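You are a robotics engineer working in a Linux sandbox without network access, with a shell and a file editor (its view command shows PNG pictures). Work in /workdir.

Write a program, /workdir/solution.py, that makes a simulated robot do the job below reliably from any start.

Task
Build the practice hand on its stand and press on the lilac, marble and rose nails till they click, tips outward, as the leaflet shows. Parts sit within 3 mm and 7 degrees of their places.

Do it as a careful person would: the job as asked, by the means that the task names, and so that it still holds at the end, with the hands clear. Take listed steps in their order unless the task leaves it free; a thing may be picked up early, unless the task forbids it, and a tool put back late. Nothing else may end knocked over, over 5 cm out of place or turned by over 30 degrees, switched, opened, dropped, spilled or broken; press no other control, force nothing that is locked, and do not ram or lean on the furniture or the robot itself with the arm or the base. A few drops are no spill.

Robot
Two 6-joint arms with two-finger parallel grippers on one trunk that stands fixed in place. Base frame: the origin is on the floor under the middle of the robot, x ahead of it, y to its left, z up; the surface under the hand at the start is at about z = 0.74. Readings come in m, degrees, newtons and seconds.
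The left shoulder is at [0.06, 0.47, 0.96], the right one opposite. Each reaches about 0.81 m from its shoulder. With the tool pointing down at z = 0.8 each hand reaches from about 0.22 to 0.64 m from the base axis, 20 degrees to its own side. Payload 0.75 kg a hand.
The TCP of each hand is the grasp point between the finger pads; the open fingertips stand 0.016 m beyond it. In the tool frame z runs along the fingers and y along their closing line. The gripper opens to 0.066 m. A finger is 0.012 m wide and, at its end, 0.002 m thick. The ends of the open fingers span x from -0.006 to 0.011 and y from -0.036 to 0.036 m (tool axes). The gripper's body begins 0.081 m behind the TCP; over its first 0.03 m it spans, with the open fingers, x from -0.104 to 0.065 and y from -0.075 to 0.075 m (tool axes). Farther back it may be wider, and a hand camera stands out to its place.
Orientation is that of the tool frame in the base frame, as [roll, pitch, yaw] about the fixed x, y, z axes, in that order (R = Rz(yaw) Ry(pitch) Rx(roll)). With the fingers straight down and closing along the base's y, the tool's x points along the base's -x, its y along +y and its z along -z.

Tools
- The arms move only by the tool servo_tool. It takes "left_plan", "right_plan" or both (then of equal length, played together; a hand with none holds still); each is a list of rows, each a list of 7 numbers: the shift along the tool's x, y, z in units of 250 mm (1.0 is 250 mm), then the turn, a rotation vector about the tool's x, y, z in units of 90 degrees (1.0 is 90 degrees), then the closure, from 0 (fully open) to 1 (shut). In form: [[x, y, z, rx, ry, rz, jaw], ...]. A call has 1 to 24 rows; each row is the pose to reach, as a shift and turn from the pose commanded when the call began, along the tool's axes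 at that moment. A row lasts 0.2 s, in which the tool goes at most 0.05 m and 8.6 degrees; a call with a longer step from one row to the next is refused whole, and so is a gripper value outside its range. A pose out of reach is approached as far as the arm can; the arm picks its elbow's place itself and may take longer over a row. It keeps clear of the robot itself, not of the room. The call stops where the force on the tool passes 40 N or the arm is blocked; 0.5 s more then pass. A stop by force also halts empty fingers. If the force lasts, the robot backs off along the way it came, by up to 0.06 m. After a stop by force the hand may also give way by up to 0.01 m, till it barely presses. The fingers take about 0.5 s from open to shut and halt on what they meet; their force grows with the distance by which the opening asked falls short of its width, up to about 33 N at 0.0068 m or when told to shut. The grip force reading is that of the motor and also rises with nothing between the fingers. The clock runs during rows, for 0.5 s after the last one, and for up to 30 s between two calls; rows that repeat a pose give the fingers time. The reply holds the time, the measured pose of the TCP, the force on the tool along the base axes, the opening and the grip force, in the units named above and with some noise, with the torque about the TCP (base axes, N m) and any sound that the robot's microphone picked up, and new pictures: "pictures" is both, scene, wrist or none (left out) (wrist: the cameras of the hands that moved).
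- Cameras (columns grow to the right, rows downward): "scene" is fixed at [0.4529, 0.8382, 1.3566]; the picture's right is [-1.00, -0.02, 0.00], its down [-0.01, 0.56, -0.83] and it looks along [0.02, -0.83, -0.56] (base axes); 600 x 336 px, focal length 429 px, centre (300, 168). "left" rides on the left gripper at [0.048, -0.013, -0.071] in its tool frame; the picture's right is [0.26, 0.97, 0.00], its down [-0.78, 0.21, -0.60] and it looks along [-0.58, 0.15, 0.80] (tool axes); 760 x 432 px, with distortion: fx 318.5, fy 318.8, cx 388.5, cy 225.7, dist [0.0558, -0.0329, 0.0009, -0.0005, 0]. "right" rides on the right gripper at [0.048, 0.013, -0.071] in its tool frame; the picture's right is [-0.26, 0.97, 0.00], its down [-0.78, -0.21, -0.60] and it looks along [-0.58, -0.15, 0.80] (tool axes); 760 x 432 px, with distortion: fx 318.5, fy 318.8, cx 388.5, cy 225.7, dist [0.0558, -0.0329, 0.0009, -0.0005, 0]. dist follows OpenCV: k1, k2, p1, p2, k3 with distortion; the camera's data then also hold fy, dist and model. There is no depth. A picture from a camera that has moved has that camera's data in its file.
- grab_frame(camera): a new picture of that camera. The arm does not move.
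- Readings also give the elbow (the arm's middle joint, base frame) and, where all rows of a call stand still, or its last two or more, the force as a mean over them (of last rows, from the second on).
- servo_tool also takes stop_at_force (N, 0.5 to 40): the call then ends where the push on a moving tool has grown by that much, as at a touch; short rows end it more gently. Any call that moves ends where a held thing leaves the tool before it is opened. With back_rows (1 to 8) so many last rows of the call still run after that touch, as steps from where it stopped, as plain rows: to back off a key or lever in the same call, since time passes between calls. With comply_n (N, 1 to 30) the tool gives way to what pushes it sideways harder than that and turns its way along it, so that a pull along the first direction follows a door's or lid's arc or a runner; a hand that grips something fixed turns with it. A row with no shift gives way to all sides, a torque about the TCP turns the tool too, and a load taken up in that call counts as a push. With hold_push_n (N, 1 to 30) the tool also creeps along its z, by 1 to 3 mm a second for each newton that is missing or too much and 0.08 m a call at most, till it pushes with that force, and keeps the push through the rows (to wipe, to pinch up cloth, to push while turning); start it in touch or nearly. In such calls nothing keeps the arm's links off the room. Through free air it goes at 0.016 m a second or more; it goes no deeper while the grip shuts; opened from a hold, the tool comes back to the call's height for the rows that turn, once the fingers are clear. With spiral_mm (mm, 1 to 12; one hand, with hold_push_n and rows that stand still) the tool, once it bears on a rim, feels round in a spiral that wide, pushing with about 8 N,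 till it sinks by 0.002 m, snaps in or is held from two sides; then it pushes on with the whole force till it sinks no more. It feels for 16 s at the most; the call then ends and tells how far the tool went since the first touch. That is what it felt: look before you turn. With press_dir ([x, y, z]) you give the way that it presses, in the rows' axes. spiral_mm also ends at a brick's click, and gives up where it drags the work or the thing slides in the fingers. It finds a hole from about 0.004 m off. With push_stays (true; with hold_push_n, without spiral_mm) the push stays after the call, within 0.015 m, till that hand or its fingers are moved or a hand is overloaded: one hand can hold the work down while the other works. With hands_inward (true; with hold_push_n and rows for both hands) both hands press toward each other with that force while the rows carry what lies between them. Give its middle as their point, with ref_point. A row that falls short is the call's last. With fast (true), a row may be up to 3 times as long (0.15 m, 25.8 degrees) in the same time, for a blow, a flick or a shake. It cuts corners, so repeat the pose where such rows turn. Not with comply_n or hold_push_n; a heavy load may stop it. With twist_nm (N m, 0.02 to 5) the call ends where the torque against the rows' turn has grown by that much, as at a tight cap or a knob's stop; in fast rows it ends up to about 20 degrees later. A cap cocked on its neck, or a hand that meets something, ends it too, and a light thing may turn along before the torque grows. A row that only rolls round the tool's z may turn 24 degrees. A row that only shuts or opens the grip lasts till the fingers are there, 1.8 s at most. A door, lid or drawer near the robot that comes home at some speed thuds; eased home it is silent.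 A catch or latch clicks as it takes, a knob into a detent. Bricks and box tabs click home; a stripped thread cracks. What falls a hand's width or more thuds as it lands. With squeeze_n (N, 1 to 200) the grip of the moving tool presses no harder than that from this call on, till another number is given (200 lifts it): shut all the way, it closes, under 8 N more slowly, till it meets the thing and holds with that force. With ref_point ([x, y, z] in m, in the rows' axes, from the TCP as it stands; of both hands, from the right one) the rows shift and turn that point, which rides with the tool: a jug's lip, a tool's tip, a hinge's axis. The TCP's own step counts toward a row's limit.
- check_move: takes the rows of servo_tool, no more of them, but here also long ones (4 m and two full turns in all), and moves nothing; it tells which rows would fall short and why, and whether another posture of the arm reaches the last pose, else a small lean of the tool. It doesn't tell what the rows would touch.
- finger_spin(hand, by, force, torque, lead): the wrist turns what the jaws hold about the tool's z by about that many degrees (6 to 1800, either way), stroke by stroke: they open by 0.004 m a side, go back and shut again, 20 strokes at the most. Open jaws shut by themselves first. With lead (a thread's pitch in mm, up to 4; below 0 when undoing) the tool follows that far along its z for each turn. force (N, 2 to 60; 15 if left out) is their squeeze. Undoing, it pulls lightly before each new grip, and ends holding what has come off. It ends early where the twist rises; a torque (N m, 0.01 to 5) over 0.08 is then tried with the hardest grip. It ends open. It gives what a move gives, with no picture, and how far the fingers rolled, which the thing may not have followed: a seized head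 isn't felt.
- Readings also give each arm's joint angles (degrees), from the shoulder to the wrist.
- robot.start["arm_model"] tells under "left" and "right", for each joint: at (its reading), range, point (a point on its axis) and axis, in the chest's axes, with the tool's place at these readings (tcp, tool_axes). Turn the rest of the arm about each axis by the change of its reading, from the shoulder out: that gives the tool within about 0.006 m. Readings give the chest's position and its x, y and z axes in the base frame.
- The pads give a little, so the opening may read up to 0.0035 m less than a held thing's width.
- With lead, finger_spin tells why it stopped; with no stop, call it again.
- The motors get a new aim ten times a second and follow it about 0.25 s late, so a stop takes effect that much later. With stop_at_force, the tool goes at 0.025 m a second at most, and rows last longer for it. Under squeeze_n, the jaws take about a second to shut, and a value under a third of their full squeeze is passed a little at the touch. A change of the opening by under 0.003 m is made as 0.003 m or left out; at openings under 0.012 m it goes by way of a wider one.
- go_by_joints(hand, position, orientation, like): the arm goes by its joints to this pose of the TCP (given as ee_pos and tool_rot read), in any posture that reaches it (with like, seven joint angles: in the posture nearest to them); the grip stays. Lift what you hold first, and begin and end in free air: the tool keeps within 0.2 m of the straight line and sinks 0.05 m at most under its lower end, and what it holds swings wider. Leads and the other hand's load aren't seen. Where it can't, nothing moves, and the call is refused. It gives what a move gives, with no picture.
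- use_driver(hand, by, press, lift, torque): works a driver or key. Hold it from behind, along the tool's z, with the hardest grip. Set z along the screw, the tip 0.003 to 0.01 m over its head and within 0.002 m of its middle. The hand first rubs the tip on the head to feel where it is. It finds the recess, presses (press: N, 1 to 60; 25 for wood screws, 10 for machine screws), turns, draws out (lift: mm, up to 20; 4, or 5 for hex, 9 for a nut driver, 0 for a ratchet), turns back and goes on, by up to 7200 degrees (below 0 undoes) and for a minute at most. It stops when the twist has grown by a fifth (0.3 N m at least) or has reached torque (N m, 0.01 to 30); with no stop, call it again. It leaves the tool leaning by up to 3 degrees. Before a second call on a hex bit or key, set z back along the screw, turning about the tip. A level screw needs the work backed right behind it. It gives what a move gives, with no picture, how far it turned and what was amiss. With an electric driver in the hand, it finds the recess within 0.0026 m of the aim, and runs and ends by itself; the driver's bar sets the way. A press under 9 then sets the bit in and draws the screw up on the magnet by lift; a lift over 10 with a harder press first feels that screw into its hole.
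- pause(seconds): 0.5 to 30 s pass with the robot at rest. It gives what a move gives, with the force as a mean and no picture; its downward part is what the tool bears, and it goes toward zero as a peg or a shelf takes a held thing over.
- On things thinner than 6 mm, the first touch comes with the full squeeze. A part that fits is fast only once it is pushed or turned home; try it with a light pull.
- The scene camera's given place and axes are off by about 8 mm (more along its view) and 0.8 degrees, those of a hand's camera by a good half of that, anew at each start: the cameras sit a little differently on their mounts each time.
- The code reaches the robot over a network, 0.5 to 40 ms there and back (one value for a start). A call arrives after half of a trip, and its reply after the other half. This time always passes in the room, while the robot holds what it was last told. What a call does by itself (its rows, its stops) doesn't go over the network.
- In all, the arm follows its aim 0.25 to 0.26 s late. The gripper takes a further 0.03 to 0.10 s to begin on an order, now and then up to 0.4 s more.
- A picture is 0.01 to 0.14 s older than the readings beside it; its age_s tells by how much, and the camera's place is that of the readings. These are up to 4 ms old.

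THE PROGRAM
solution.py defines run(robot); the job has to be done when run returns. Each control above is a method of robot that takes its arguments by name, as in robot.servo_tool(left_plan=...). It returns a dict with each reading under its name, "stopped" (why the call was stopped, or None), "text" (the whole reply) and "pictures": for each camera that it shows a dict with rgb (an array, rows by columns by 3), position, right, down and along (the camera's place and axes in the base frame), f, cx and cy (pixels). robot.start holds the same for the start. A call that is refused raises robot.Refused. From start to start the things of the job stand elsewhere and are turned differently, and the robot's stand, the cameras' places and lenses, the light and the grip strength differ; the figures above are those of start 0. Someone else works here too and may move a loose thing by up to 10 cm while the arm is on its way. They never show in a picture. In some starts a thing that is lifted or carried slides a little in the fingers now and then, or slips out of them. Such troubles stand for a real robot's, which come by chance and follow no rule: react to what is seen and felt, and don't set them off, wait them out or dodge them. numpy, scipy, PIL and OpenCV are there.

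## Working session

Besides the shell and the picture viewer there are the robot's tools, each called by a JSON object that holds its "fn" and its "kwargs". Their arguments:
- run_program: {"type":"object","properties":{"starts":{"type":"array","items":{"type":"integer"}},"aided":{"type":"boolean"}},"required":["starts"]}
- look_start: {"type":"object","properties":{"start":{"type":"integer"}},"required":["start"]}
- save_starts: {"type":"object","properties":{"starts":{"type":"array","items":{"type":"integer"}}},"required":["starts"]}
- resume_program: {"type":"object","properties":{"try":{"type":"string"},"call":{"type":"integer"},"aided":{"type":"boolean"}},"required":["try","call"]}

Start 0 reads:
t: 0.0
left_ee_pos: [0.3525, 0.0328, 0.9803]
left_tool_rot: [179.3, -0.5, 179.9]
left_ft_force: [0.3, 0.1, 0.9]
left_torque: [-0.07, -0.02, 0.01]
left_gripper_width: 0.0659
left_finger_force: 0.0
left_joint angles: [56.2, 37.4, 0.0, 49.1, 0.1, 94.3, 56.1]
left_elbow: [0.1881, 0.279, 1.1621]
right_ee_pos: [0.3977, -0.2511, 1.0179]
right_tool_rot: [-179.6, -0.5, -179.9]
right_ft_force: [-0.1, 0.3, 0.2]
right_torque: [-0.03, -0.01, 0.02]
right_gripper_width: 0.0659
right_finger_force: 0.1
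right_joint angles: [33.0, 9.1, 0.0, 86.6, 0.0, 85.1, 32.8]
right_elbow: [0.1491, -0.412, 1.247]
chest position: [0.0002, 0.0001, 0.9602]
chest axes: [[1.0, 0.0, 0.0], [0.0, 1.0, 0.0], [0.0, 0.0, 1.0]]
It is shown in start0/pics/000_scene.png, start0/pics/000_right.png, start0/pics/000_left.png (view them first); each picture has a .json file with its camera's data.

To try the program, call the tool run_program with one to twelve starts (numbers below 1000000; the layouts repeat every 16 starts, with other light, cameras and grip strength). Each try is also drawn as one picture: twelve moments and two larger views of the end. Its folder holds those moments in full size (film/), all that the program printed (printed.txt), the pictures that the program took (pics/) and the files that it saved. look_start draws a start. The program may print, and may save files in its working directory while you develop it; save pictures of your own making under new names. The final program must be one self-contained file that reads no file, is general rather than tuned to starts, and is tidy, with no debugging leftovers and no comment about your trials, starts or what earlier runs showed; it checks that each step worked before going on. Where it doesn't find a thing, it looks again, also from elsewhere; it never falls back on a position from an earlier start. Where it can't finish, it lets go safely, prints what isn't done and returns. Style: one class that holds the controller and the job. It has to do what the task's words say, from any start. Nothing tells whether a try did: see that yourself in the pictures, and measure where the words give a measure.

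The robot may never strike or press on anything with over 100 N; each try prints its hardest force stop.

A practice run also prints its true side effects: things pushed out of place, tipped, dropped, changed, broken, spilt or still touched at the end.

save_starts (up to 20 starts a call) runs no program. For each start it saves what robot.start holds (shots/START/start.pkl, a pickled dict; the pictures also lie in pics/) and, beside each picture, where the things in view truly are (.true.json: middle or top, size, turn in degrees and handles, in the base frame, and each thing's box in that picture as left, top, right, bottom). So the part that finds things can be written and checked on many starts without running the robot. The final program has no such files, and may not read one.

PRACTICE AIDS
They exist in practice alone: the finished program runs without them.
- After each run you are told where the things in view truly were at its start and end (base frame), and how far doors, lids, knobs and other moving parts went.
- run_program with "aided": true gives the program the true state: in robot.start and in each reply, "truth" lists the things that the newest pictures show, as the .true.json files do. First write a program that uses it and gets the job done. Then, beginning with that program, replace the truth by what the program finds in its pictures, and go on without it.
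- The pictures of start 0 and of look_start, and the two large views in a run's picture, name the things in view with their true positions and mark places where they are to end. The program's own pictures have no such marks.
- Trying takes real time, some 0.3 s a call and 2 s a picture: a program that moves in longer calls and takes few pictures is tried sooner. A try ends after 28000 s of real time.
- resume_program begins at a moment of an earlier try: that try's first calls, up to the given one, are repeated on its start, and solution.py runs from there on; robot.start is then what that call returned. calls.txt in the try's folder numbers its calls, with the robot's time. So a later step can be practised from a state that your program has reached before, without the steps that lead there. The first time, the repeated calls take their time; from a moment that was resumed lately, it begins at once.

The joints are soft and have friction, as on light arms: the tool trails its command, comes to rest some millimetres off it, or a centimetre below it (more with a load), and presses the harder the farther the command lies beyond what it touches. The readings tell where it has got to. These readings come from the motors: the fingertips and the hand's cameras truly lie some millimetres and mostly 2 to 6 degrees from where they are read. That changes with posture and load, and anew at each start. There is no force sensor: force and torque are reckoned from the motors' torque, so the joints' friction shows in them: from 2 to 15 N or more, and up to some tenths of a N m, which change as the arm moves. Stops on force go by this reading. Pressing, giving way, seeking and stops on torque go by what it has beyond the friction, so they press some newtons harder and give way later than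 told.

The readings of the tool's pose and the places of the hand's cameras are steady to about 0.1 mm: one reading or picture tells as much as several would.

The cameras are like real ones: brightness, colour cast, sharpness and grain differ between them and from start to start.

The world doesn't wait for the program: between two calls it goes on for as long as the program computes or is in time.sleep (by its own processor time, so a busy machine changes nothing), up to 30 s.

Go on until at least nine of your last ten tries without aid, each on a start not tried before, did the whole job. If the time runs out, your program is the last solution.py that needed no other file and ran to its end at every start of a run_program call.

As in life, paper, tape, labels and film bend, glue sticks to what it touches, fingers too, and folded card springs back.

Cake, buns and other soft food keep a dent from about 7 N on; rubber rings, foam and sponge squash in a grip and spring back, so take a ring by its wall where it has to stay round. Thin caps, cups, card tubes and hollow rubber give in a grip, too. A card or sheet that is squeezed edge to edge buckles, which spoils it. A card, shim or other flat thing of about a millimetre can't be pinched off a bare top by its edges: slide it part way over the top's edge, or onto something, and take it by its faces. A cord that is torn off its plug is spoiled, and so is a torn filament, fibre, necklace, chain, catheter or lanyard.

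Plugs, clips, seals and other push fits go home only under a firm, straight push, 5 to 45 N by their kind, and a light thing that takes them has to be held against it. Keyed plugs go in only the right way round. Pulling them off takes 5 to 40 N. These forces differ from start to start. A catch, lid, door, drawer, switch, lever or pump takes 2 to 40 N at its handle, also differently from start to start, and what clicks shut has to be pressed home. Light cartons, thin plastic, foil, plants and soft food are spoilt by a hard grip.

```bash
cd /workdir && ls -laR . | head -50 && cat start0/pics/*.json && nproc && python3 -c "import cv2, scipy, numpy; print(cv2.__version__, scipy.__version__, numpy.__version__)"
```

```text
.:
total 16
drwxr-xr-x  4 agent agent 4096 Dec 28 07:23 .
drwxr-xr-x 22 root  root  4096 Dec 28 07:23 ..
drwxr-xr-x  2 agent agent 4096 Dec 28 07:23 pics
drwxr-xr-x  3 agent agent 4096 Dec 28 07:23 start0

./pics:
total 8
drwxr-xr-x 2 agent agent 4096 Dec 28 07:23 .
drwxr-xr-x 4 agent agent 4096 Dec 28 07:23 ..

./start0:
total 12
drwxr-xr-x 3 agent agent 4096 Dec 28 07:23 .
drwxr-xr-x 4 agent agent 4096 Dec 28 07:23 ..
drwxr-xr-x 2 agent agent 4096 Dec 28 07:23 pics

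./start0/pics:
total 1252
drwxr-xr-x 2 agent agent   4096 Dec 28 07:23 .
drwxr-xr-x 3 agent agent   4096 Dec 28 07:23 ..
-rw-r--r-- 1 agent agent    277 Jan  1  1970 000_left.json
-rw-r--r-- 1 agent agent 453084 Jan  1  1970 000_left.png
-rw-r--r-- 1 agent agent    279 Jan  1  1970 000_right.json
-rw-r--r-- 1 agent agent 479602 Jan  1  1970 000_right.png
-rw-r--r-- 1 agent agent    198 Jan  1  1970 000_scene.json
-rw-r--r-- 1 agent agent 321277 Jan  1  1970 000_scene.png
{"position": [0.3052, 0.0196, 1.0513], "right": [-0.2556, 0.9666, 0.0166], "down": [0.7817, 0.1966, 0.5919], "along": [0.5689, 0.1642, -0.8059], "f": 318.5, "cx": 388.5, "cy": 225.7, "fy": 318.8, "dist": [0.0558, -0.0329, 0.0009, -0.0005, 0], "model": "radial", "age_s": 0.023}{"position": [0.3499, -0.2375, 1.0887], "right": [0.2546, 0.967, -0.0066], "down": [0.7819, -0.2018, 0.5899], "along": [0.5691, -0.1553, -0.8074], "f": 318.5, "cx": 388.5, "cy": 225.7, "fy": 318.8, "dist": [0.0558, -0.0329, 0.0009, -0.0005, 0], "model": "radial", "age_s": 0.051}{"position": [0.4529, 0.8382, 1.3566], "right": [-0.9998, -0.0215, 0.0], "down": [-0.0121, 0.564, -0.8257], "along": [0.0177, -0.8255, -0.5641], "f": 429.1, "cx": 300.0, "cy": 168.0, "age_s": 0.105}2
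4.12.0 1.16.1 2.3.5
```

View /workdir/start0/pics/000_scene.png

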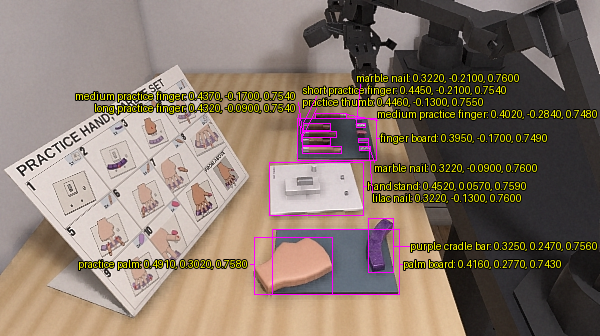

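View /workdir/start0/pics/000_right.png

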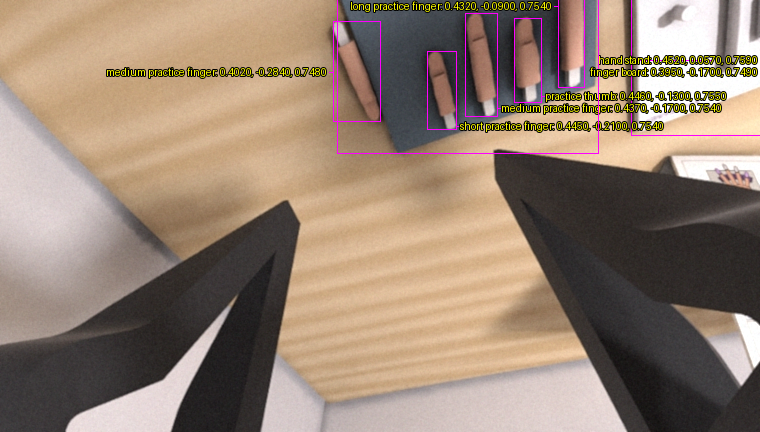

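View /workdir/start0/pics/000_left.png

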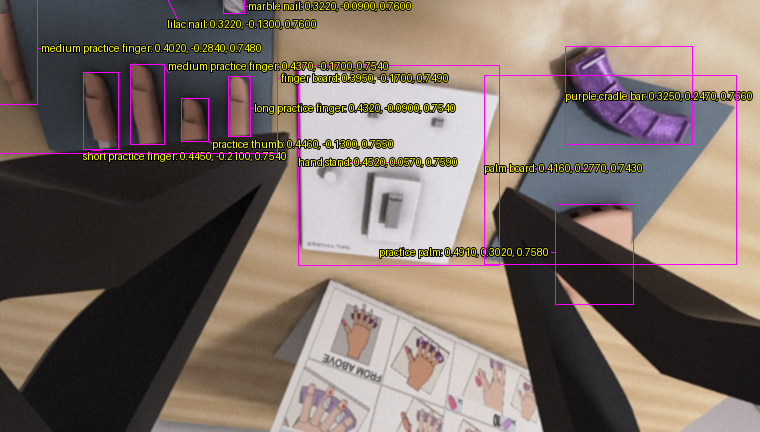

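{"fn": "save_starts", "kwargs": {"starts": [0,1,2,3,4,5,6,7,8,9,10,11,12,13,14,15]}}

```text
shots/0: start.pkl, pics/000_scene.true.json, pics/000_right.true.json, pics/000_left.true.json
shots/1: start.pkl, pics/000_scene.true.json, pics/000_right.true.json, pics/000_left.true.json
shots/2: start.pkl, pics/000_scene.true.json, pics/000_right.true.json, pics/000_left.true.json
shots/3: start.pkl, pics/000_scene.true.json, pics/000_right.true.json, pics/000_left.true.json
shots/4: start.pkl, pics/000_scene.true.json, pics/000_right.true.json, pics/000_left.true.json
shots/5: start.pkl, pics/000_scene.true.json, pics/000_right.true.json, pics/000_left.true.json
shots/6: start.pkl, pics/000_scene.true.json, pics/000_right.true.json, pics/000_left.true.json
shots/7: start.pkl, pics/000_scene.true.json, pics/000_right.true.json, pics/000_left.true.json
shots/8: start.pkl, pics/000_scene.true.json, pics/000_right.true.json, pics/000_left.true.json
shots/9: start.pkl, pics/000_scene.true.json, pics/000_right.true.json, pics/000_left.true.json
shots/10: start.pkl, pics/000_scene.true.json, pics/000_right.true.json, pics/000_left.true.json
shots/11: start.pkl, pics/000_scene.true.json, pics/000_right.true.json, pics/000_left.true.json
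shots/12: start.pkl, pics/000_scene.true.json, pics/000_right.true.json, pics/000_left.true.json
shots/13: start.pkl, pics/000_scene.true.json, pics/000_right.true.json, pics/000_left.true.json
shots/14: start.pkl, pics/000_scene.true.json, pics/000_right.true.json, pics/000_left.true.json
shots/15: start.pkl, pics/000_scene.true.json, pics/000_right.true.json, pics/000_left.true.json
```

```bash
cd /workdir && ls shots/0 shots/0/pics && cat shots/0/pics/000_scene.true.json && python3 -c "
import pickle
d=pickle.load(open('shots/0/start.pkl','rb'))
for k,v in d.items():
    if k=='pictures':
        for c,p in v.items(): print(c,{a:(b if a!='rgb' else b.shape) for a,b in p.items()})
    else: print(k,repr(v))
"
```

```text
shots/0:
pics
start.pkl

shots/0/pics:
000_left.json
000_left.png
000_left.true.json
000_right.json
000_right.png
000_right.true.json
000_scene.json
000_scene.png
000_scene.true.json
{"time_s": 0.0, "things": [{"name": "hand stand", "centre": [0.452, 0.057, 0.759], "size": [0.18, 0.2, 0.038], "yaw": -85.0, "tilt": 0, "foot_top_z": [0.74, 0.778], "box": [269, 162, 363, 215]}, {"name": "purple cradle bar", "centre": [0.325, 0.247, 0.756], "size": [0.136, 0.038, 0.02], "yaw": 74.0, "tilt": 0, "foot_top_z": [0.746, 0.766], "box": [368, 218, 393, 272]}, {"name": "practice palm", "centre": [0.491, 0.302, 0.758], "size": [0.098, 0.132, 0.025], "yaw": -57.0, "tilt": 0, "foot_top_z": [0.746, 0.771], "box": [254, 237, 332, 294]}, {"name": "long practice finger", "centre": [0.432, -0.09, 0.754], "size": [0.017, 0.101, 0.016], "yaw": -90.0, "tilt": 0, "foot_top_z": [0.746, 0.762], "box": [302, 146, 341, 153]}, {"name": "practice thumb", "centre": [0.446, -0.13, 0.755], "size": [0.02, 0.073, 0.018], "yaw": -90.0, "tilt": 0, "foot_top_z": [0.746, 0.764], "box": [302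, 137, 330, 145]}, {"name": "medium practice finger", "centre": [0.437, -0.17, 0.754], "size": [0.017, 0.091, 0.016], "yaw": -90.0, "tilt": 0, "foot_top_z": [0.746, 0.762], "box": [302, 131, 336, 137]}, {"name": "short practice finger", "centre": [0.445, -0.21, 0.754], "size": [0.015, 0.075, 0.016], "yaw": -90.0, "tilt": 0, "foot_top_z": [0.746, 0.762], "box": [303, 123, 330, 130]}, {"name": "medium practice finger", "centre": [0.402, -0.284, 0.748], "size": [0.017, 0.091, 0.016], "yaw": 91.0, "tilt": 0, "foot_top_z": [0.74, 0.756], "box": [315, 113, 346, 118]}, {"name": "marble nail", "centre": [0.322, -0.09, 0.76], "size": [0.015, 0.027, 0.005], "yaw": -90.0, "tilt": 0, "foot_top_z": [0.758, 0.763], "box": [359, 146, 370, 150]}, {"name": "lilac nail", "centre": [0.322, -0.13, 0.76], "size": [0.015, 0.027, 0.005], "yaw": -90.0, "tilt": 0, "foot_top_z": [0.758, 0.763], "box": [358, 138, 368, 142]}, {"name": "marble nail", "centre": [0.322, -0.21, 0.76], "size": [0.015, 0.027, 0.005], "yaw": -90.0, "tilt": 0, "foot_top_z": [0.758, 0.763], "box": [356, 123, 365, 127]}, {"name": "finger board", "centre": [0.395, -0.17, 0.749], "size": [0.21, 0.2, 0.018], "yaw": -90.0, "tilt": 0, "foot_top_z": [0.74, 0.758], "box": [297, 118, 376, 160]}, {"name": "palm board", "centre": [0.416, 0.277, 0.743], "size": [0.16, 0.22, 0.006], "yaw": -89.0, "tilt": 0, "foot_top_z": [0.74, 0.746], "box": [272, 229, 399, 294]}]}stopped None
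text 't: 0.0\nleft_ee_pos: [0.3525, 0.0328, 0.9803]\nleft_tool_rot: [179.3, -0.5, 179.9]\nleft_ft_force: [0.3, 0.1, 0.9]\nleft_torque: [-0.07, -0.02, 0.01]\nleft_gripper_width: 0.0659\nleft_finger_force: 0.0\nleft_joint angles: [56.2, 37.4, 0.0, 49.1, 0.1, 94.3, 56.1]\nleft_elbow: [0.1881, 0.279, 1.1621]\nright_ee_pos: [0.3977, -0.2511, 1.0179]\nright_tool_rot: [-179.6, -0.5, -179.9]\nright_ft_force: [-0.1, 0.3, 0.2]\nright_torque: [-0.03, -0.01, 0.02]\nright_gripper_width: 0.0659\nright_finger_force: 0.1\nright_joint angles: [33.0, 9.1, 0.0, 86.6, 0.0, 85.1, 32.8]\nright_elbow: [0.1491, -0.412, 1.247]\nchest position: [0.0002, 0.0001, 0.9602]\nchest axes: [[1.0, 0.0, 0.0], [0.0, 1.0, 0.0], [0.0, 0.0, 1.0]]'
t 0.0
left_ee_pos [0.3525, 0.0328, 0.9803]
left_tool_rot [179.3, -0.5, 179.9]
left_ft_force [0.3, 0.1, 0.9]
left_torque [-0.07, -0.02, 0.01]
left_gripper_width 0.0659
left_finger_force 0.0
left_joint angles [56.2, 37.4, 0.0, 49.1, 0.1, 94.3, 56.1]
left_elbow [0.1881, 0.279, 1.1621]
right_ee_pos [0.3977, -0.2511, 1.0179]
right_tool_rot [-179.6, -0.5, -179.9]
right_ft_force [-0.1, 0.3, 0.2]
right_torque [-0.03, -0.01, 0.02]
right_gripper_width 0.0659
right_finger_force 0.1
right_joint angles [33.0, 9.1, 0.0, 86.6, 0.0, 85.1, 32.8]
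right_elbow [0.1491, -0.412, 1.247]
chest position [0.0002, 0.0001, 0.9602]
chest axes [[1.0, 0.0, 0.0], [0.0, 1.0, 0.0], [0.0, 0.0, 1.0]]
scene {'position': array([0.4529, 0.8382, 1.3566]), 'right': array([-0.9998, -0.0215,  0.    ]), 'down': array([-0.0121,  0.564 , -0.8257]), 'along': array([ 0.0177, -0.8255, -0.5641]), 'f': 429.1, 'cx': 300.0, 'cy': 168.0, 'age_s': 0.105, 'rgb': (336, 600, 3)}
right {'position': array([ 0.3499, -0.2375,  1.0887]), 'right': array([ 0.2546,  0.967 , -0.0066]), 'down': array([ 0.7819, -0.2018,  0.5899]), 'along': array([ 0.5691, -0.1553, -0.8074]), 'f': 318.5, 'cx': 388.5, 'cy': 225.7, 'fy': 318.8, 'dist': array([ 0.0558, -0.0329,  0.0009, -0.0005,  0.    ]), 'model': 'radial', 'age_s': 0.051, 'rgb': (432, 760, 3)}
left {'position': array([0.3052, 0.0196, 1.0513]), 'right': array([-0.2556,  0.9666,  0.0166]), 'down': array([0.7817, 0.1966, 0.5919]), 'along': array([ 0.5689,  0.1642, -0.8059]), 'f': 318.5, 'cx': 388.5, 'cy': 225.7, 'fy': 318.8, 'dist': array([ 0.0558, -0.0329,  0.0009, -0.0005,  0.    ]), 'model': 'radial', 'age_s': 0.023, 'rgb': (432, 760, 3)}
arm_model {'left': {'at': [56.21, 37.44, 0.0, 49.13, 0.07, 94.34, 56.12], 'range': [[-175.0, 175.0], [-104.0, 70.0], [0.0, 0.0], [2.0, 178.0], [-175.0, 175.0], [-105.0, 126.0], [-175.0, 175.0]], 'point': [[0.06, 0.47, -0.048], [0.06, 0.47, 0.0], [0.06, 0.47, 0.0], [0.1877, 0.2791, 0.202], [0.2987, 0.1132, 0.214], [0.3543, 0.0302, 0.2199], [0.3532, 0.0315, 0.1152]], 'axis': [[0.0, 0.0, -1.0], [0.8311, 0.5561, 0.0], [0.0, 0.0, 0.0], [0.8311, 0.5561, 0.0], [-0.5551, 0.8296, -0.0598], [0.8311, 0.5561, -0.0011], [0.0097, -0.0125, 0.9999]], 'slides': [False, False, False, False, False, False, False], 'tcp': [0.3524, 0.0327, 0.0202], 'tool_axes': [[-1.0, 0.0009, 0.009], [0.001, 0.9999, 0.0125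], [-0.0089, 0.0125, -0.9999]]}, 'right': {'at': [32.96, 9.06, 0.0, 86.56, 0.01, 85.05, 32.85], 'range': [[-175.0, 175.0], [-104.0, 70.0], [0.0, 0.0], [2.0, 178.0], [-175.0, 175.0], [-105.0, 126.0], [-175.0, 175.0]], 'point': [[0.06, -0.47, -0.0481], [0.06, -0.47, 0.0], [0.06, -0.47, 0.0], [0.149, -0.4123, 0.2869], [0.316, -0.304, 0.2673], [0.3995, -0.2499, 0.2575], [0.3985, -0.2506, 0.1528]], 'axis': [[0.0, 0.0, 1.0], [-0.544, 0.8391, 0.0], [0.0, 0.0, 0.0], [-0.544, 0.8391, 0.0], [0.8351, 0.5414, -0.0979], [-0.544, 0.8391, 0.0002], [-0.01, -0.0062, -0.9999]], 'slides': [False, False, False, False, False, False, False], 'tcp': [0.3976, -0.2511, 0.0578], 'tool_axes': [[-1.0, -0.0011, 0.0092], [-0.0011, 1.0, -0.0062], [-0.0092, -0.0062, -0.9999]]}}
```

```bash
cd /workdir && mkdir -p v && python3 -c "
import cv2,numpy as np
ims=[cv2.imread(f'shots/{i}/pics/000_scene.png') for i in range(16)]
for k in range(2):
    s=ims[k*8:k*8+8]
    rows=[np.hstack(s[j:j+2]) for j in range(0,8,2)]
    cv2.imwrite(f'v/scenes{k}.png',np.vstack(rows))
"
```

```text
(no output)
```

View /workdir/v/scenes0.png

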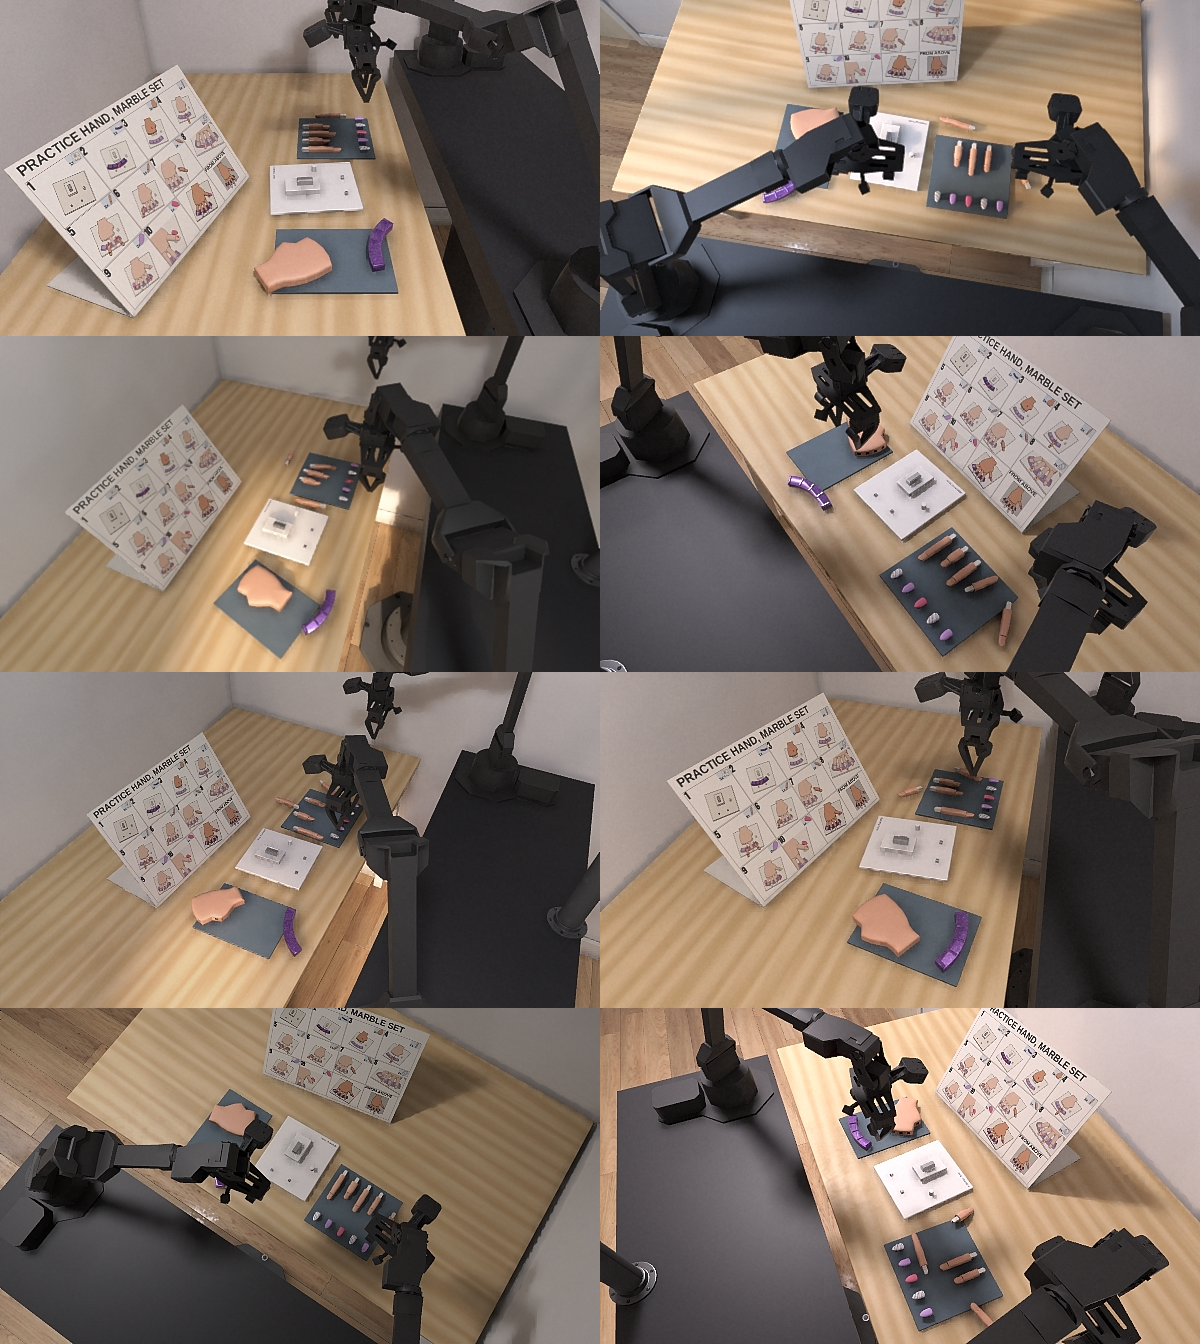

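View /workdir/v/scenes1.png

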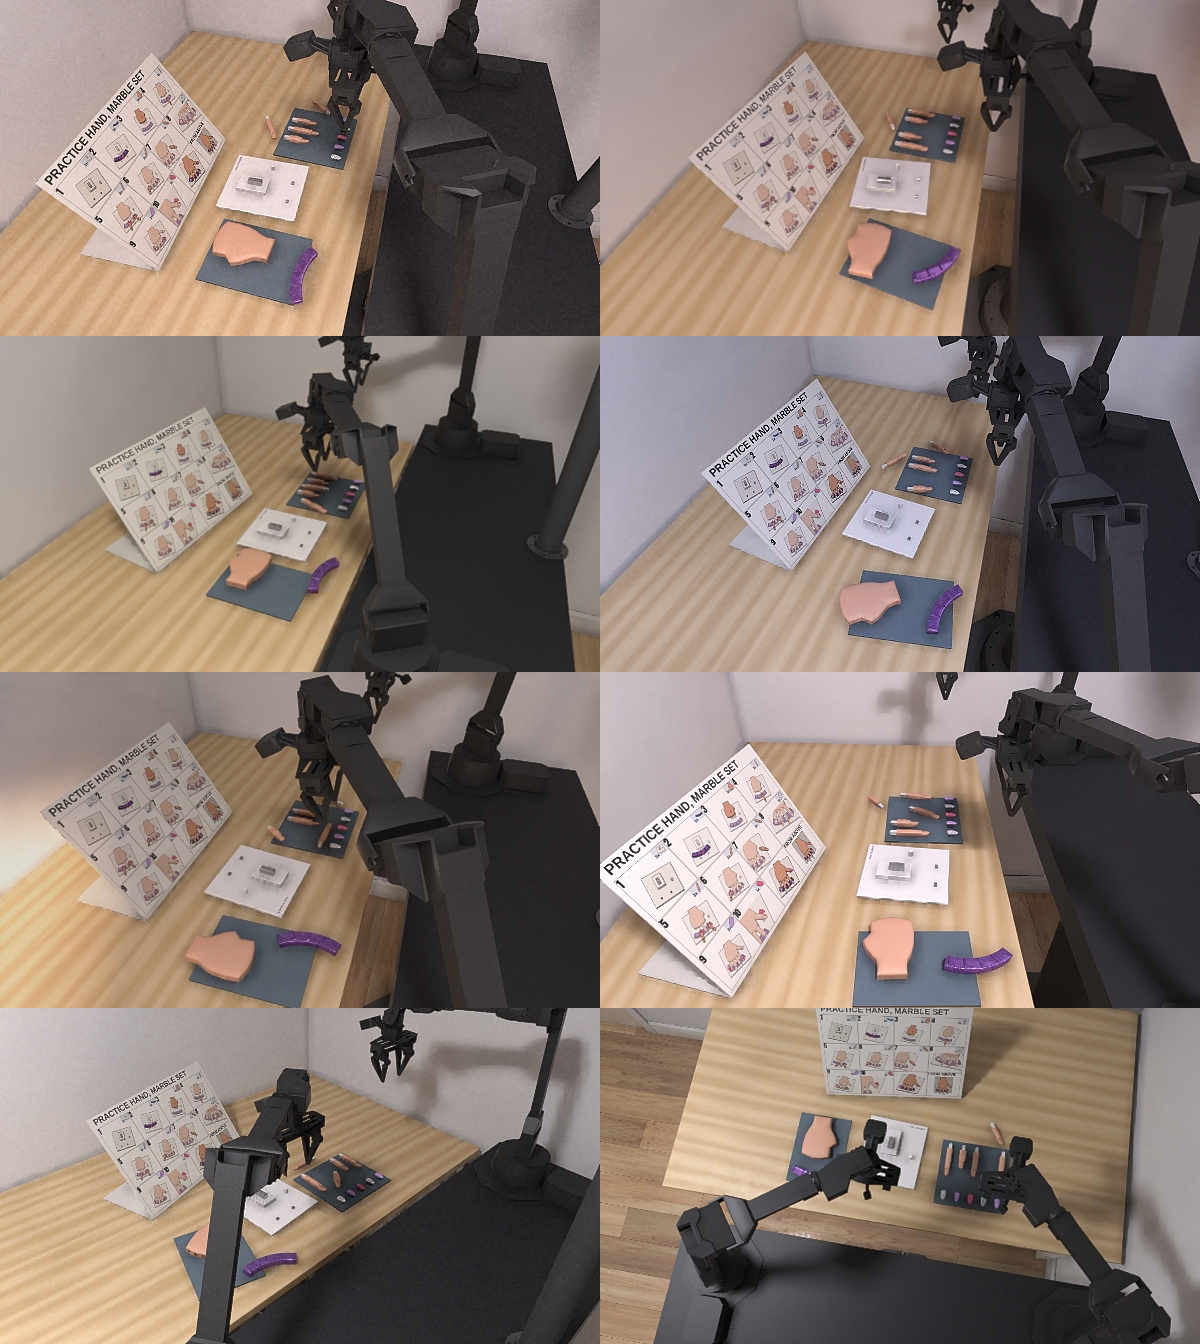

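```bash
cd /workdir && python3 -c "
import json,pickle
for i in range(16):
    T={}
    for c in ['scene','left','right']:
        for t in json.load(open(f'shots/{i}/pics/000_{c}.true.json'))['things']:
            T[(t['name'],tuple(t['centre']))]=t
    d=pickle.load(open(f'shots/{i}/start.pkl','rb'))
    print('==',i,d['left_ee_pos'],d['right_ee_pos'],d['pictures']['scene']['position'],d['chest position'])
    print('  '+'; '.join(f\"{k[0].replace('practice ','')} {k[1][0]:.3f},{k[1][1]:.3f},{k[1][2]:.3f} y{t['yaw']:.0f}\" for k,t in sorted(T.items())))
"
```

```text
== 0 [0.3525, 0.0328, 0.9803] [0.3977, -0.2511, 1.0179] [0.4529 0.8382 1.3566] [0.0002, 0.0001, 0.9602]
  finger board 0.395,-0.170,0.749 y-90; hand stand 0.452,0.057,0.759 y-85; lilac nail 0.322,-0.130,0.760 y-90; long finger 0.432,-0.090,0.754 y-90; marble nail 0.322,-0.210,0.760 y-90; marble nail 0.322,-0.090,0.760 y-90; medium finger 0.402,-0.284,0.748 y91; medium finger 0.437,-0.170,0.754 y-90; palm board 0.416,0.277,0.743 y-89; palm 0.491,0.302,0.758 y-57; thumb 0.446,-0.130,0.755 y-90; purple cradle bar 0.325,0.247,0.756 y74; short finger 0.445,-0.210,0.754 y-90
== 1 [0.3452, 0.0795, 1.0211] [0.3872, -0.2628, 1.0104] [ 0.1535 -0.0181  1.7257] [-0.0002, -0.0001, 0.9602]
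  finger board 0.445,-0.170,0.749 y-90; hand stand 0.483,0.049,0.759 y-92; lilac nail 0.372,-0.250,0.760 y-90; lilac nail 0.372,-0.130,0.760 y-90; long finger 0.585,-0.119,0.748 y170; marble nail 0.372,-0.210,0.760 y-90; marble nail 0.372,-0.090,0.760 y-90; medium finger 0.470,-0.302,0.748 y121; medium finger 0.487,-0.170,0.754 y-90; palm board 0.460,0.275,0.743 y-90; palm 0.515,0.258,0.758 y-154; thumb 0.496,-0.130,0.755 y-90; purple cradle bar 0.336,0.300,0.755 y-45; rose nail 0.372,-0.170,0.760 y-90; short finger 0.495,-0.210,0.754 y-90
== 2 [0.3509, 0.0504, 1.0211] [0.4117, -0.3232, 1.0727] [0.3254 0.5946 1.5631] [0.0001, -0.0, 0.96]
  finger board 0.495,-0.170,0.749 y-90; hand stand 0.550,0.071,0.759 y-92; lilac nail 0.422,-0.250,0.760 y-90; lilac nail 0.422,-0.130,0.760 y-90; long finger 0.517,-0.045,0.748 y148; marble nail 0.422,-0.210,0.760 y-90; marble nail 0.422,-0.090,0.760 y-90; medium finger 0.524,-0.209,0.754 y-77; medium finger 0.537,-0.170,0.754 y-90; palm board 0.520,0.303,0.743 y-108; palm 0.539,0.275,0.758 y76; thumb 0.546,-0.130,0.755 y-90; purple cradle bar 0.384,0.280,0.753 y-105; rose nail 0.422,-0.170,0.760 y-90; short finger 0.652,-0.221,0.748 y4
== 3 [0.3439, 0.0835, 1.0223] [0.4217, -0.3661, 0.9888] [ 0.0806 -0.4241  1.6076] [-0.0, -0.0002, 0.9598]
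  finger board 0.395,-0.170,0.749 y-90; hand stand 0.476,0.068,0.759 y-87; leaflet 0.708,0.040,0.873 y-91; lilac nail 0.322,-0.250,0.760 y-90; lilac nail 0.322,-0.130,0.760 y-90; long finger 0.432,-0.090,0.754 y-90; marble nail 0.322,-0.210,0.760 y-90; marble nail 0.322,-0.090,0.760 y-90; medium finger 0.433,-0.299,0.749 y-53; medium finger 0.437,-0.170,0.754 y-90; palm board 0.410,0.275,0.743 y-90; palm 0.493,0.277,0.758 y-16; thumb 0.446,-0.130,0.755 y-90; purple cradle bar 0.286,0.204,0.754 y105; rose nail 0.322,-0.170,0.760 y-90; short finger 0.449,-0.211,0.754 y77
== 4 [0.3494, 0.0547, 0.9865] [0.4073, -0.331, 1.0032] [0.0743 0.8298 1.733 ] [-0.0, 0.0001, 0.9599]
  finger board 0.495,-0.170,0.749 y-90; hand stand 0.533,0.052,0.759 y-87; lilac nail 0.422,-0.250,0.760 y-90; lilac nail 0.422,-0.130,0.760 y-90; long finger 0.501,-0.070,0.754 y-90; marble nail 0.422,-0.210,0.760 y-90; marble nail 0.422,-0.090,0.760 y-90; medium finger 0.540,-0.302,0.748 y-118; medium finger 0.627,-0.169,0.749 y83; palm board 0.511,0.281,0.743 y-87; palm 0.591,0.284,0.758 y144; thumb 0.546,-0.130,0.755 y-90; purple cradle bar 0.383,0.266,0.754 y125; rose nail 0.422,-0.170,0.760 y-90; short finger 0.545,-0.210,0.754 y-90
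== 5 [0.3467, 0.0742, 1.0249] [0.3186, -0.2719, 1.0773] [0.2816 0.7026 1.4242] [-0.0001, -0.0001, 0.96]
  finger board 0.395,-0.170,0.749 y-90; hand stand 0.472,0.054,0.759 y-84; leaflet 0.748,0.085,0.873 y-105; lilac nail 0.322,-0.250,0.760 y-90; lilac nail 0.322,-0.130,0.760 y-90; long finger 0.398,-0.089,0.754 y-88; marble nail 0.322,-0.210,0.760 y-90; marble nail 0.322,-0.090,0.760 y-90; medium finger 0.396,-0.266,0.754 y-113; medium finger 0.437,-0.170,0.754 y-90; palm board 0.394,0.269,0.743 y-96; palm 0.453,0.288,0.758 y59; thumb 0.532,-0.145,0.749 y133; purple cradle bar 0.317,0.277,0.756 y-96; rose nail 0.322,-0.170,0.760 y-90; short finger 0.445,-0.210,0.754 y-90
== 6 [0.2894, 0.02, 1.0643] [0.3654, -0.3363, 0.9951] [ 0.1605 -0.2209  2.035 ] [0.0001, 0.0001, 0.9599]
  finger board 0.445,-0.220,0.749 y-90; hand stand 0.487,0.004,0.759 y-88; lilac nail 0.372,-0.300,0.760 y-90; lilac nail 0.372,-0.180,0.760 y-90; long finger 0.482,-0.140,0.754 y-90; marble nail 0.372,-0.260,0.760 y-90; marble nail 0.372,-0.140,0.760 y-90; medium finger 0.457,-0.320,0.754 y-88; medium finger 0.487,-0.220,0.754 y-90; palm board 0.449,0.218,0.743 y-90; palm 0.485,0.228,0.758 y16; thumb 0.496,-0.180,0.755 y-90; purple cradle bar 0.325,0.189,0.755 y63; rose nail 0.372,-0.220,0.760 y-90; short finger 0.495,-0.260,0.754 y-90
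== 7 [0.3403, 0.0955, 0.9791] [0.4528, -0.3837, 1.0202] [ 0.1816 -0.4691  1.6223] [0.0002, 0.0001, 0.9599]
  finger board 0.395,-0.170,0.749 y-90; hand stand 0.456,0.076,0.759 y-84; leaflet 0.748,0.166,0.873 y-80; lilac nail 0.322,-0.250,0.760 y-90; lilac nail 0.322,-0.130,0.760 y-90; long finger 0.364,-0.120,0.754 y173; marble nail 0.322,-0.210,0.760 y-90; marble nail 0.322,-0.090,0.760 y-90; medium finger 0.434,-0.310,0.750 y-162; medium finger 0.437,-0.170,0.754 y-90; palm board 0.425,0.283,0.743 y-87; palm 0.491,0.284,0.758 y-37; thumb 0.499,-0.067,0.754 y107; purple cradle bar 0.347,0.280,0.756 y-87; rose nail 0.322,-0.170,0.760 y-90; short finger 0.445,-0.210,0.754 y-90
== 8 [0.2812, 0.0712, 1.0601] [0.3558, -0.221, 1.0773] [0.2309 0.6115 1.494 ] [-0.0, 0.0, 0.9601]
  finger board 0.395,-0.170,0.749 y-90; hand stand 0.479,0.049,0.759 y-87; lilac nail 0.322,-0.250,0.760 y-90; lilac nail 0.322,-0.130,0.760 y-90; long finger 0.535,-0.164,0.748 y-146; marble nail 0.322,-0.210,0.760 y-90; marble nail 0.322,-0.090,0.760 y-90; medium finger 0.412,-0.292,0.752 y49; medium finger 0.437,-0.170,0.754 y-90; palm board 0.427,0.248,0.743 y-89; palm 0.465,0.234,0.758 y90; thumb 0.446,-0.130,0.755 y-90; purple cradle bar 0.317,0.262,0.756 y88; rose nail 0.322,-0.170,0.760 y-90; short finger 0.445,-0.210,0.754 y-90
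== 9 [0.288, 0.0331, 1.0469] [0.4319, -0.3717, 1.0024] [0.3226 0.5845 1.4733] [0.0001, -0.0001, 0.96]
  finger board 0.445,-0.220,0.749 y-90; hand stand 0.499,0.011,0.759 y-82; lilac nail 0.372,-0.300,0.760 y-90; lilac nail 0.372,-0.180,0.760 y-90; long finger 0.482,-0.140,0.754 y-90; marble nail 0.372,-0.260,0.760 y-90; marble nail 0.372,-0.140,0.760 y-90; medium finger 0.487,-0.300,0.754 y-90; medium finger 0.580,-0.246,0.748 y31; palm board 0.425,0.225,0.743 y-97; palm 0.502,0.222,0.758 y3; thumb 0.496,-0.180,0.755 y-90; purple cradle bar 0.334,0.222,0.756 y-131; rose nail 0.372,-0.220,0.760 y-90; short finger 0.495,-0.260,0.754 y-90
== 10 [0.3517, 0.0364, 0.9785] [0.3431, -0.2398, 1.084] [0.0139 0.9972 1.5354] [0.0, -0.0001, 0.9601]
  finger board 0.395,-0.170,0.749 y-90; hand stand 0.443,0.072,0.759 y-90; leaflet 0.741,0.114,0.873 y-98; lilac nail 0.322,-0.250,0.760 y-90; lilac nail 0.322,-0.130,0.760 y-90; long finger 0.409,-0.076,0.754 y-110; marble nail 0.322,-0.210,0.760 y-90; marble nail 0.322,-0.090,0.760 y-90; medium finger 0.437,-0.250,0.754 y-90; medium finger 0.440,-0.172,0.754 y93; palm board 0.410,0.275,0.743 y-90; palm 0.467,0.246,0.758 y2; thumb 0.446,-0.130,0.755 y-90; purple cradle bar 0.283,0.195,0.754 y81; rose nail 0.322,-0.170,0.760 y-90; short finger 0.445,-0.210,0.754 y-90
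== 11 [0.2899, -0.0017, 1.0468] [0.3719, -0.2799, 1.0189] [0.3229 0.6025 1.4811] [-0.0001, 0.0, 0.9598]
  finger board 0.445,-0.220,0.749 y-90; hand stand 0.519,0.012,0.759 y-95; lilac nail 0.372,-0.300,0.760 y-90; lilac nail 0.372,-0.180,0.760 y-90; long finger 0.583,-0.231,0.748 y-30; marble nail 0.372,-0.260,0.760 y-90; marble nail 0.372,-0.140,0.760 y-90; medium finger 0.461,-0.340,0.751 y-125; medium finger 0.487,-0.220,0.754 y-90; palm board 0.413,0.238,0.743 y-81; palm 0.487,0.257,0.758 y125; thumb 0.473,-0.125,0.755 y-72; purple cradle bar 0.327,0.221,0.756 y72; rose nail 0.372,-0.220,0.760 y-90; short finger 0.495,-0.260,0.754 y-90
== 12 [0.3526, 0.0308, 1.0141] [0.323, -0.2655, 1.08] [0.2154 0.5882 1.4099] [-0.0001, -0.0001, 0.9599]
  finger board 0.445,-0.220,0.749 y-90; hand stand 0.522,0.018,0.759 y86; lilac nail 0.372,-0.300,0.760 y-90; lilac nail 0.372,-0.180,0.760 y-90; long finger 0.411,-0.179,0.754 y-1; marble nail 0.372,-0.260,0.760 y-90; marble nail 0.372,-0.140,0.760 y-90; medium finger 0.442,-0.357,0.748 y71; medium finger 0.487,-0.220,0.754 y-90; palm board 0.441,0.219,0.743 y-87; palm 0.508,0.237,0.758 y-86; thumb 0.541,-0.145,0.755 y-123; purple cradle bar 0.352,0.161,0.756 y8; rose nail 0.372,-0.220,0.760 y-90; short finger 0.495,-0.260,0.754 y-90
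== 13 [0.2893, 0.0051, 0.9522] [0.4006, -0.3931, 1.0375] [0.4828 0.7148 1.4155] [-0.0001, -0.0002, 0.9598]
  finger board 0.445,-0.220,0.749 y-90; hand stand 0.488,0.000,0.759 y-94; lilac nail 0.372,-0.300,0.760 y-90; lilac nail 0.372,-0.180,0.760 y-90; long finger 0.482,-0.140,0.754 y-90; marble nail 0.372,-0.260,0.760 y-90; marble nail 0.372,-0.140,0.760 y-90; medium finger 0.444,-0.234,0.754 y-118; medium finger 0.467,-0.316,0.754 y-96; palm board 0.465,0.251,0.743 y-88; palm 0.516,0.219,0.758 y4; thumb 0.496,-0.180,0.755 y-90; purple cradle bar 0.349,0.245,0.756 y-165; rose nail 0.372,-0.220,0.760 y-90; short finger 0.581,-0.290,0.748 y37
== 14 [0.352, 0.0386, 0.9728] [0.4321, -0.3826, 1.0349] [-0.2825  0.6045  1.5678] [0.0, 0.0001, 0.9598]
  finger board 0.445,-0.220,0.749 y-90; hand stand 0.509,0.003,0.759 y-85; lilac nail 0.372,-0.180,0.760 y-90; long finger 0.482,-0.140,0.754 y-90; marble nail 0.372,-0.260,0.760 y-90; marble nail 0.372,-0.140,0.760 y-90; medium finger 0.487,-0.300,0.754 y-90; medium finger 0.580,-0.190,0.748 y178; palm board 0.438,0.224,0.743 y-105; palm 0.484,0.202,0.758 y-149; thumb 0.447,-0.200,0.755 y-126; purple cradle bar 0.326,0.150,0.755 y72; rose nail 0.372,-0.220,0.760 y-90; short finger 0.495,-0.260,0.754 y-90
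== 15 [0.3362, 0.1108, 1.0001] [0.3526, -0.2244, 0.9803] [ 0.1223 -0.0142  2.0943] [0.0002, 0.0001, 0.9601]
  finger board 0.445,-0.170,0.749 y-90; hand stand 0.479,0.081,0.759 y-93; leaflet 0.752,0.121,0.873 y-82; lilac nail 0.372,-0.250,0.760 y-90; lilac nail 0.372,-0.130,0.760 y-90; long finger 0.482,-0.090,0.754 y-90; marble nail 0.372,-0.210,0.760 y-90; marble nail 0.372,-0.090,0.760 y-90; medium finger 0.487,-0.250,0.754 y-90; medium finger 0.487,-0.170,0.754 y-90; palm board 0.448,0.303,0.743 y-90; palm 0.482,0.302,0.758 y-90; thumb 0.496,-0.130,0.755 y-90; purple cradle bar 0.370,0.303,0.756 y-90; rose nail 0.372,-0.170,0.760 y-90; short finger 0.588,-0.223,0.748 y-57
```

```bash
cd /workdir && cat shots/3/pics/*.true.json | python3 -c "
import sys,re
s=sys.stdin.read()
for m in re.findall(r'\{\"name\": \"leaflet.*?\}',s): print(m)
"
cat > dev.py <<'EOF'
import numpy as np, json, pickle, cv2
from scipy.spatial.transform import Rotation as Rot
def rpy(R): return Rot.from_matrix(R).as_euler('xyz',degrees=True).tolist()
def mat(e): return Rot.from_euler('xyz',e,degrees=True).as_matrix()
def Rz(a): return Rot.from_euler('z',a,degrees=True).as_matrix()
def Ry(a): return Rot.from_euler('y',a,degrees=True).as_matrix()
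def Rx(a): return Rot.from_euler('x',a,degrees=True).as_matrix()
DOWN=np.diag([-1.,1,-1])
def brief(r,h):
    return f"t={r['t']} pos={r[h+'_ee_pos']} rot={r[h+'_tool_rot']} F={r[h+'_ft_force']} w={r[h+'_gripper_width']} g={r[h+'_finger_force']} stop={r['stopped']}"
EOF
cat > solution.py <<'EOF'
import sys,os
print(os.getcwd(), os.listdir('.'), __file__ if '__file__' in globals() else None)
import numpy as np
from scipy.spatial.transform import Rotation as Rot
def rpy(R): return Rot.from_matrix(R).as_euler('xyz',degrees=True).tolist()
def Rz(a): return Rot.from_euler('z',a,degrees=True).as_matrix()
def Ry(a): return Rot.from_euler('y',a,degrees=True).as_matrix()
DOWN=np.diag([-1.,1,-1])
def run(robot):
    print(os.path.exists('/workdir/dev.py'), dir(robot))
    print(robot.start.get('truth'))
    def go(h,p,R):
        try:
            r=robot.go_by_joints(hand=h,position=list(p),orientation=rpy(R))
            print(p,rpy(R),r['text'])
        except robot.Refused as e:
            print('refused',p,e); return
        r=robot.grab_frame(camera=h)
        print(r['text'],r.keys())
    go('right',[0.35,-0.35,1.0],DOWN)
    for y in (0.16,0.04,-0.06):
        for (x,z) in ((0.56,1.0),(0.55,0.90)):
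            go('left',[x,y,z],Rz(-10)@Ry(-45)@DOWN)
    go('left',[0.45,0.06,0.87],DOWN)
    go('left',[0.40,0.06,0.83],DOWN)
    go('left',[0.45,0.28,0.85],DOWN)
    go('left',[0.28,0.22,0.83],DOWN)
    go('right',[0.40,-0.17,0.85],DOWN)
    go('right',[0.30,-0.17,0.81],DOWN)
EOF
```

```text
{"name": "leaflet", "centre": [0.708, 0.04, 0.873], "size": [0.42, 0.193, 0.265], "yaw": -91.0, "tilt": 0, "foot_top_z": [0.74, 1.005], "box": [96, 232, 448, 464]}
{"name": "leaflet", "centre": [0.708, 0.04, 0.873], "size": [0.42, 0.193, 0.265], "yaw": -91.0, "tilt": 0, "foot_top_z": [0.74, 1.005], "box": [669, 262, 797, 389]}
{"name": "leaflet", "centre": [0.708, 0.04, 0.873], "size": [0.42, 0.193, 0.265], "yaw": -91.0, "tilt": 0, "foot_top_z": [0.74, 1.005], "box": [310, 0, 511, 197]}
```

{"fn": "run_program", "kwargs": {"starts": [3], "aided": true}}

```text
start 3: the program ran to its end; ended at 15 s after 24 calls; force stops 0; side effects: none; picture: runs/002_start3/film.png
truly, at the start (base frame, m): hand stand middle [0.476, 0.068, 0.759], turned -87.0 degrees; purple cradle bar middle [0.286, 0.204, 0.754], turned 105.0 degrees; practice palm middle [0.493, 0.277, 0.758], turned -16.0 degrees; long practice finger middle [0.432, -0.09, 0.754], turned -90.0 degrees; practice thumb middle [0.446, -0.13, 0.755], turned -90.0 degrees; medium practice finger middle [0.437, -0.17, 0.754], turned -90.0 degrees; short practice finger middle [0.449, -0.211, 0.754], turned 77.0 degrees; medium practice finger middle [0.433, -0.299, 0.749], turned -53.0 degrees; marble nail middle [0.322, -0.09, 0.76], turned -90.0 degrees; lilac nail middle [0.322, -0.13, 0.76], turned -90.0 degrees; rose nail middle [0.322, -0.17, 0.76], turned -90.0 degrees; marble nail middle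 [0.322, -0.21, 0.76], turned -90.0 degrees; lilac nail middle [0.322, -0.25, 0.76], turned -90.0 degrees; finger board middle [0.395, -0.17, 0.749], turned -90.0 degrees; palm board middle [0.41, 0.275, 0.743], turned -90.0 degrees; leaflet middle [0.708, 0.04, 0.873], turned -91.0 degrees
truly, at the end (base frame, m): hand stand middle [0.476, 0.068, 0.759], turned -87.0 degrees; purple cradle bar middle [0.286, 0.204, 0.754], turned 105.0 degrees; practice palm middle [0.493, 0.277, 0.758], turned -16.0 degrees; long practice finger middle [0.432, -0.09, 0.754], turned -90.0 degrees; practice thumb middle [0.446, -0.13, 0.755], turned -90.0 degrees; medium practice finger middle [0.437, -0.17, 0.754], turned -90.0 degrees; short practice finger middle [0.449, -0.211, 0.754], turned 77.0 degrees; medium practice finger middle [0.433, -0.299, 0.749], turned -53.0 degrees; lilac nail middle [0.322, -0.13, 0.76], turned -90.0 degrees; rose nail middle [0.322, -0.17, 0.76], turned -90.0 degrees; marble nail middle [0.322, -0.21, 0.76], turned -90.0 degrees; lilac nail middle [0.322, -0.25, 0.76], turned -90.0 degrees; finger board middle [0.395, -0.17, 0.749], turned -90.0 degrees; palm board middle [0.41, 0.275, 0.743], turned -90.0 degrees
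0001, 1.0, 0.0], [0.0, 0.0, 1.0]]
taken dict_keys(['stopped', 'text', 'taken', 'truth', 'pictures'])
[0.28, 0.22, 0.83] [180.0, 0.0, 180.0] t: 12.0
left_ee_pos: [0.2783, 0.2235, 0.8193]
left_tool_rot: [178.6, -1.3, 180.0]
left_ft_force: [4.8, -5.4, -2.8]
left_torque: [0.18, 0.11, -0.02]
left_gripper_width: 0.0661
left_finger_force: 0.1
left_joint angles: [48.4, 13.9, 0.0, 122.7, 0.1, 45.3, 48.3]
left_elbow: [0.1458, 0.3729, 1.237]
right_ee_pos: [0.3498, -0.3507, 0.9909]
right_tool_rot: [-179.5, -1.6, 179.9]
right_ft_force: [4.7, 0.6, -0.4]
right_torque: [0.0, 0.04, 0.02]
right_gripper_width: 0.0661
right_finger_force: 0.1
right_joint angles: [22.3, -5.9, 0.0, 110.2, 0.2, 77.4, 22.3]
right_elbow: [0.086, -0.4589, 1.2649]
chest position: [-0.0, -0.0002, 0.9598]
chest axes: [[1.0, 0.0, 0.0], [0.0, 1.0, 0.0], [0.0, 0.0, 1.0]]
taken dict_keys(['stopped', 'text', 'taken', 'truth', 'pictures'])
[0.4, -0.17, 0.85] [180.0, 0.0, 180.0] t: 13.5
left_ee_pos: [0.2776, 0.2236, 0.8193]
left_tool_rot: [178.6, -1.3, 180.0]
left_ft_force: [5.4, -3.9, -3.0]
left_torque: [0.16, 0.15, 0.0]
left_gripper_width: 0.0661
left_finger_force: 0.0
left_joint angles: [48.5, 13.8, 0.0, 122.8, 0.1, 45.2, 48.4]
left_elbow: [0.1458, 0.3729, 1.237]
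right_ee_pos: [0.3964, -0.1756, 0.846]
right_tool_rot: [-179.3, -0.8, 180.0]
right_ft_force: [-6.0, -5.2, 0.6]
right_torque: [-0.15, 0.07, 0.0]
right_gripper_width: 0.0661
right_finger_force: 0.2
right_joint angles: [41.2, 27.7, 0.0, 92.8, 0.0, 60.6, 41.1]
right_elbow: [0.2052, -0.3429, 1.198]
chest position: [-0.0, -0.0002, 0.9598]
chest axes: [[1.0, 0.0, 0.0], [0.0, 1.0, 0.0], [0.0, 0.0, 1.0]]
taken dict_keys(['stopped', 'text', 'taken', 'truth', 'pictures'])
[0.3, -0.17, 0.81] [180.0, 0.0, 180.0] t: 14.6
left_ee_pos: [0.2774, 0.2236, 0.8193]
left_tool_rot: [178.6, -1.3, 180.0]
left_ft_force: [5.0, -3.7, -2.7]
left_torque: [0.12, 0.11, -0.03]
left_gripper_width: 0.0661
left_finger_force: 0.0
left_joint angles: [48.5, 13.8, 0.0, 122.9, 0.1, 45.2, 48.4]
left_elbow: [0.1458, 0.3729, 1.237]
right_ee_pos: [0.298, -0.1754, 0.795]
right_tool_rot: [-178.2, -1.4, 180.0]
right_ft_force: [5.1, 5.7, -3.4]
right_torque: [-0.13, 0.09, 0.08]
right_gripper_width: 0.0661
right_finger_force: 0.0
right_joint angles: [51.1, 24.2, 0.0, 111.5, 0.0, 46.6, 51.0]
right_elbow: [0.1709, -0.3319, 1.2089]
chest position: [-0.0, -0.0002, 0.9598]
chest axes: [[1.0, 0.0, 0.0], [0.0, 1.0, 0.0], [0.0, 0.0, 1.0]]
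taken dict_keys(['stopped', 'text', 'taken', 'truth', 'pictures'])
```

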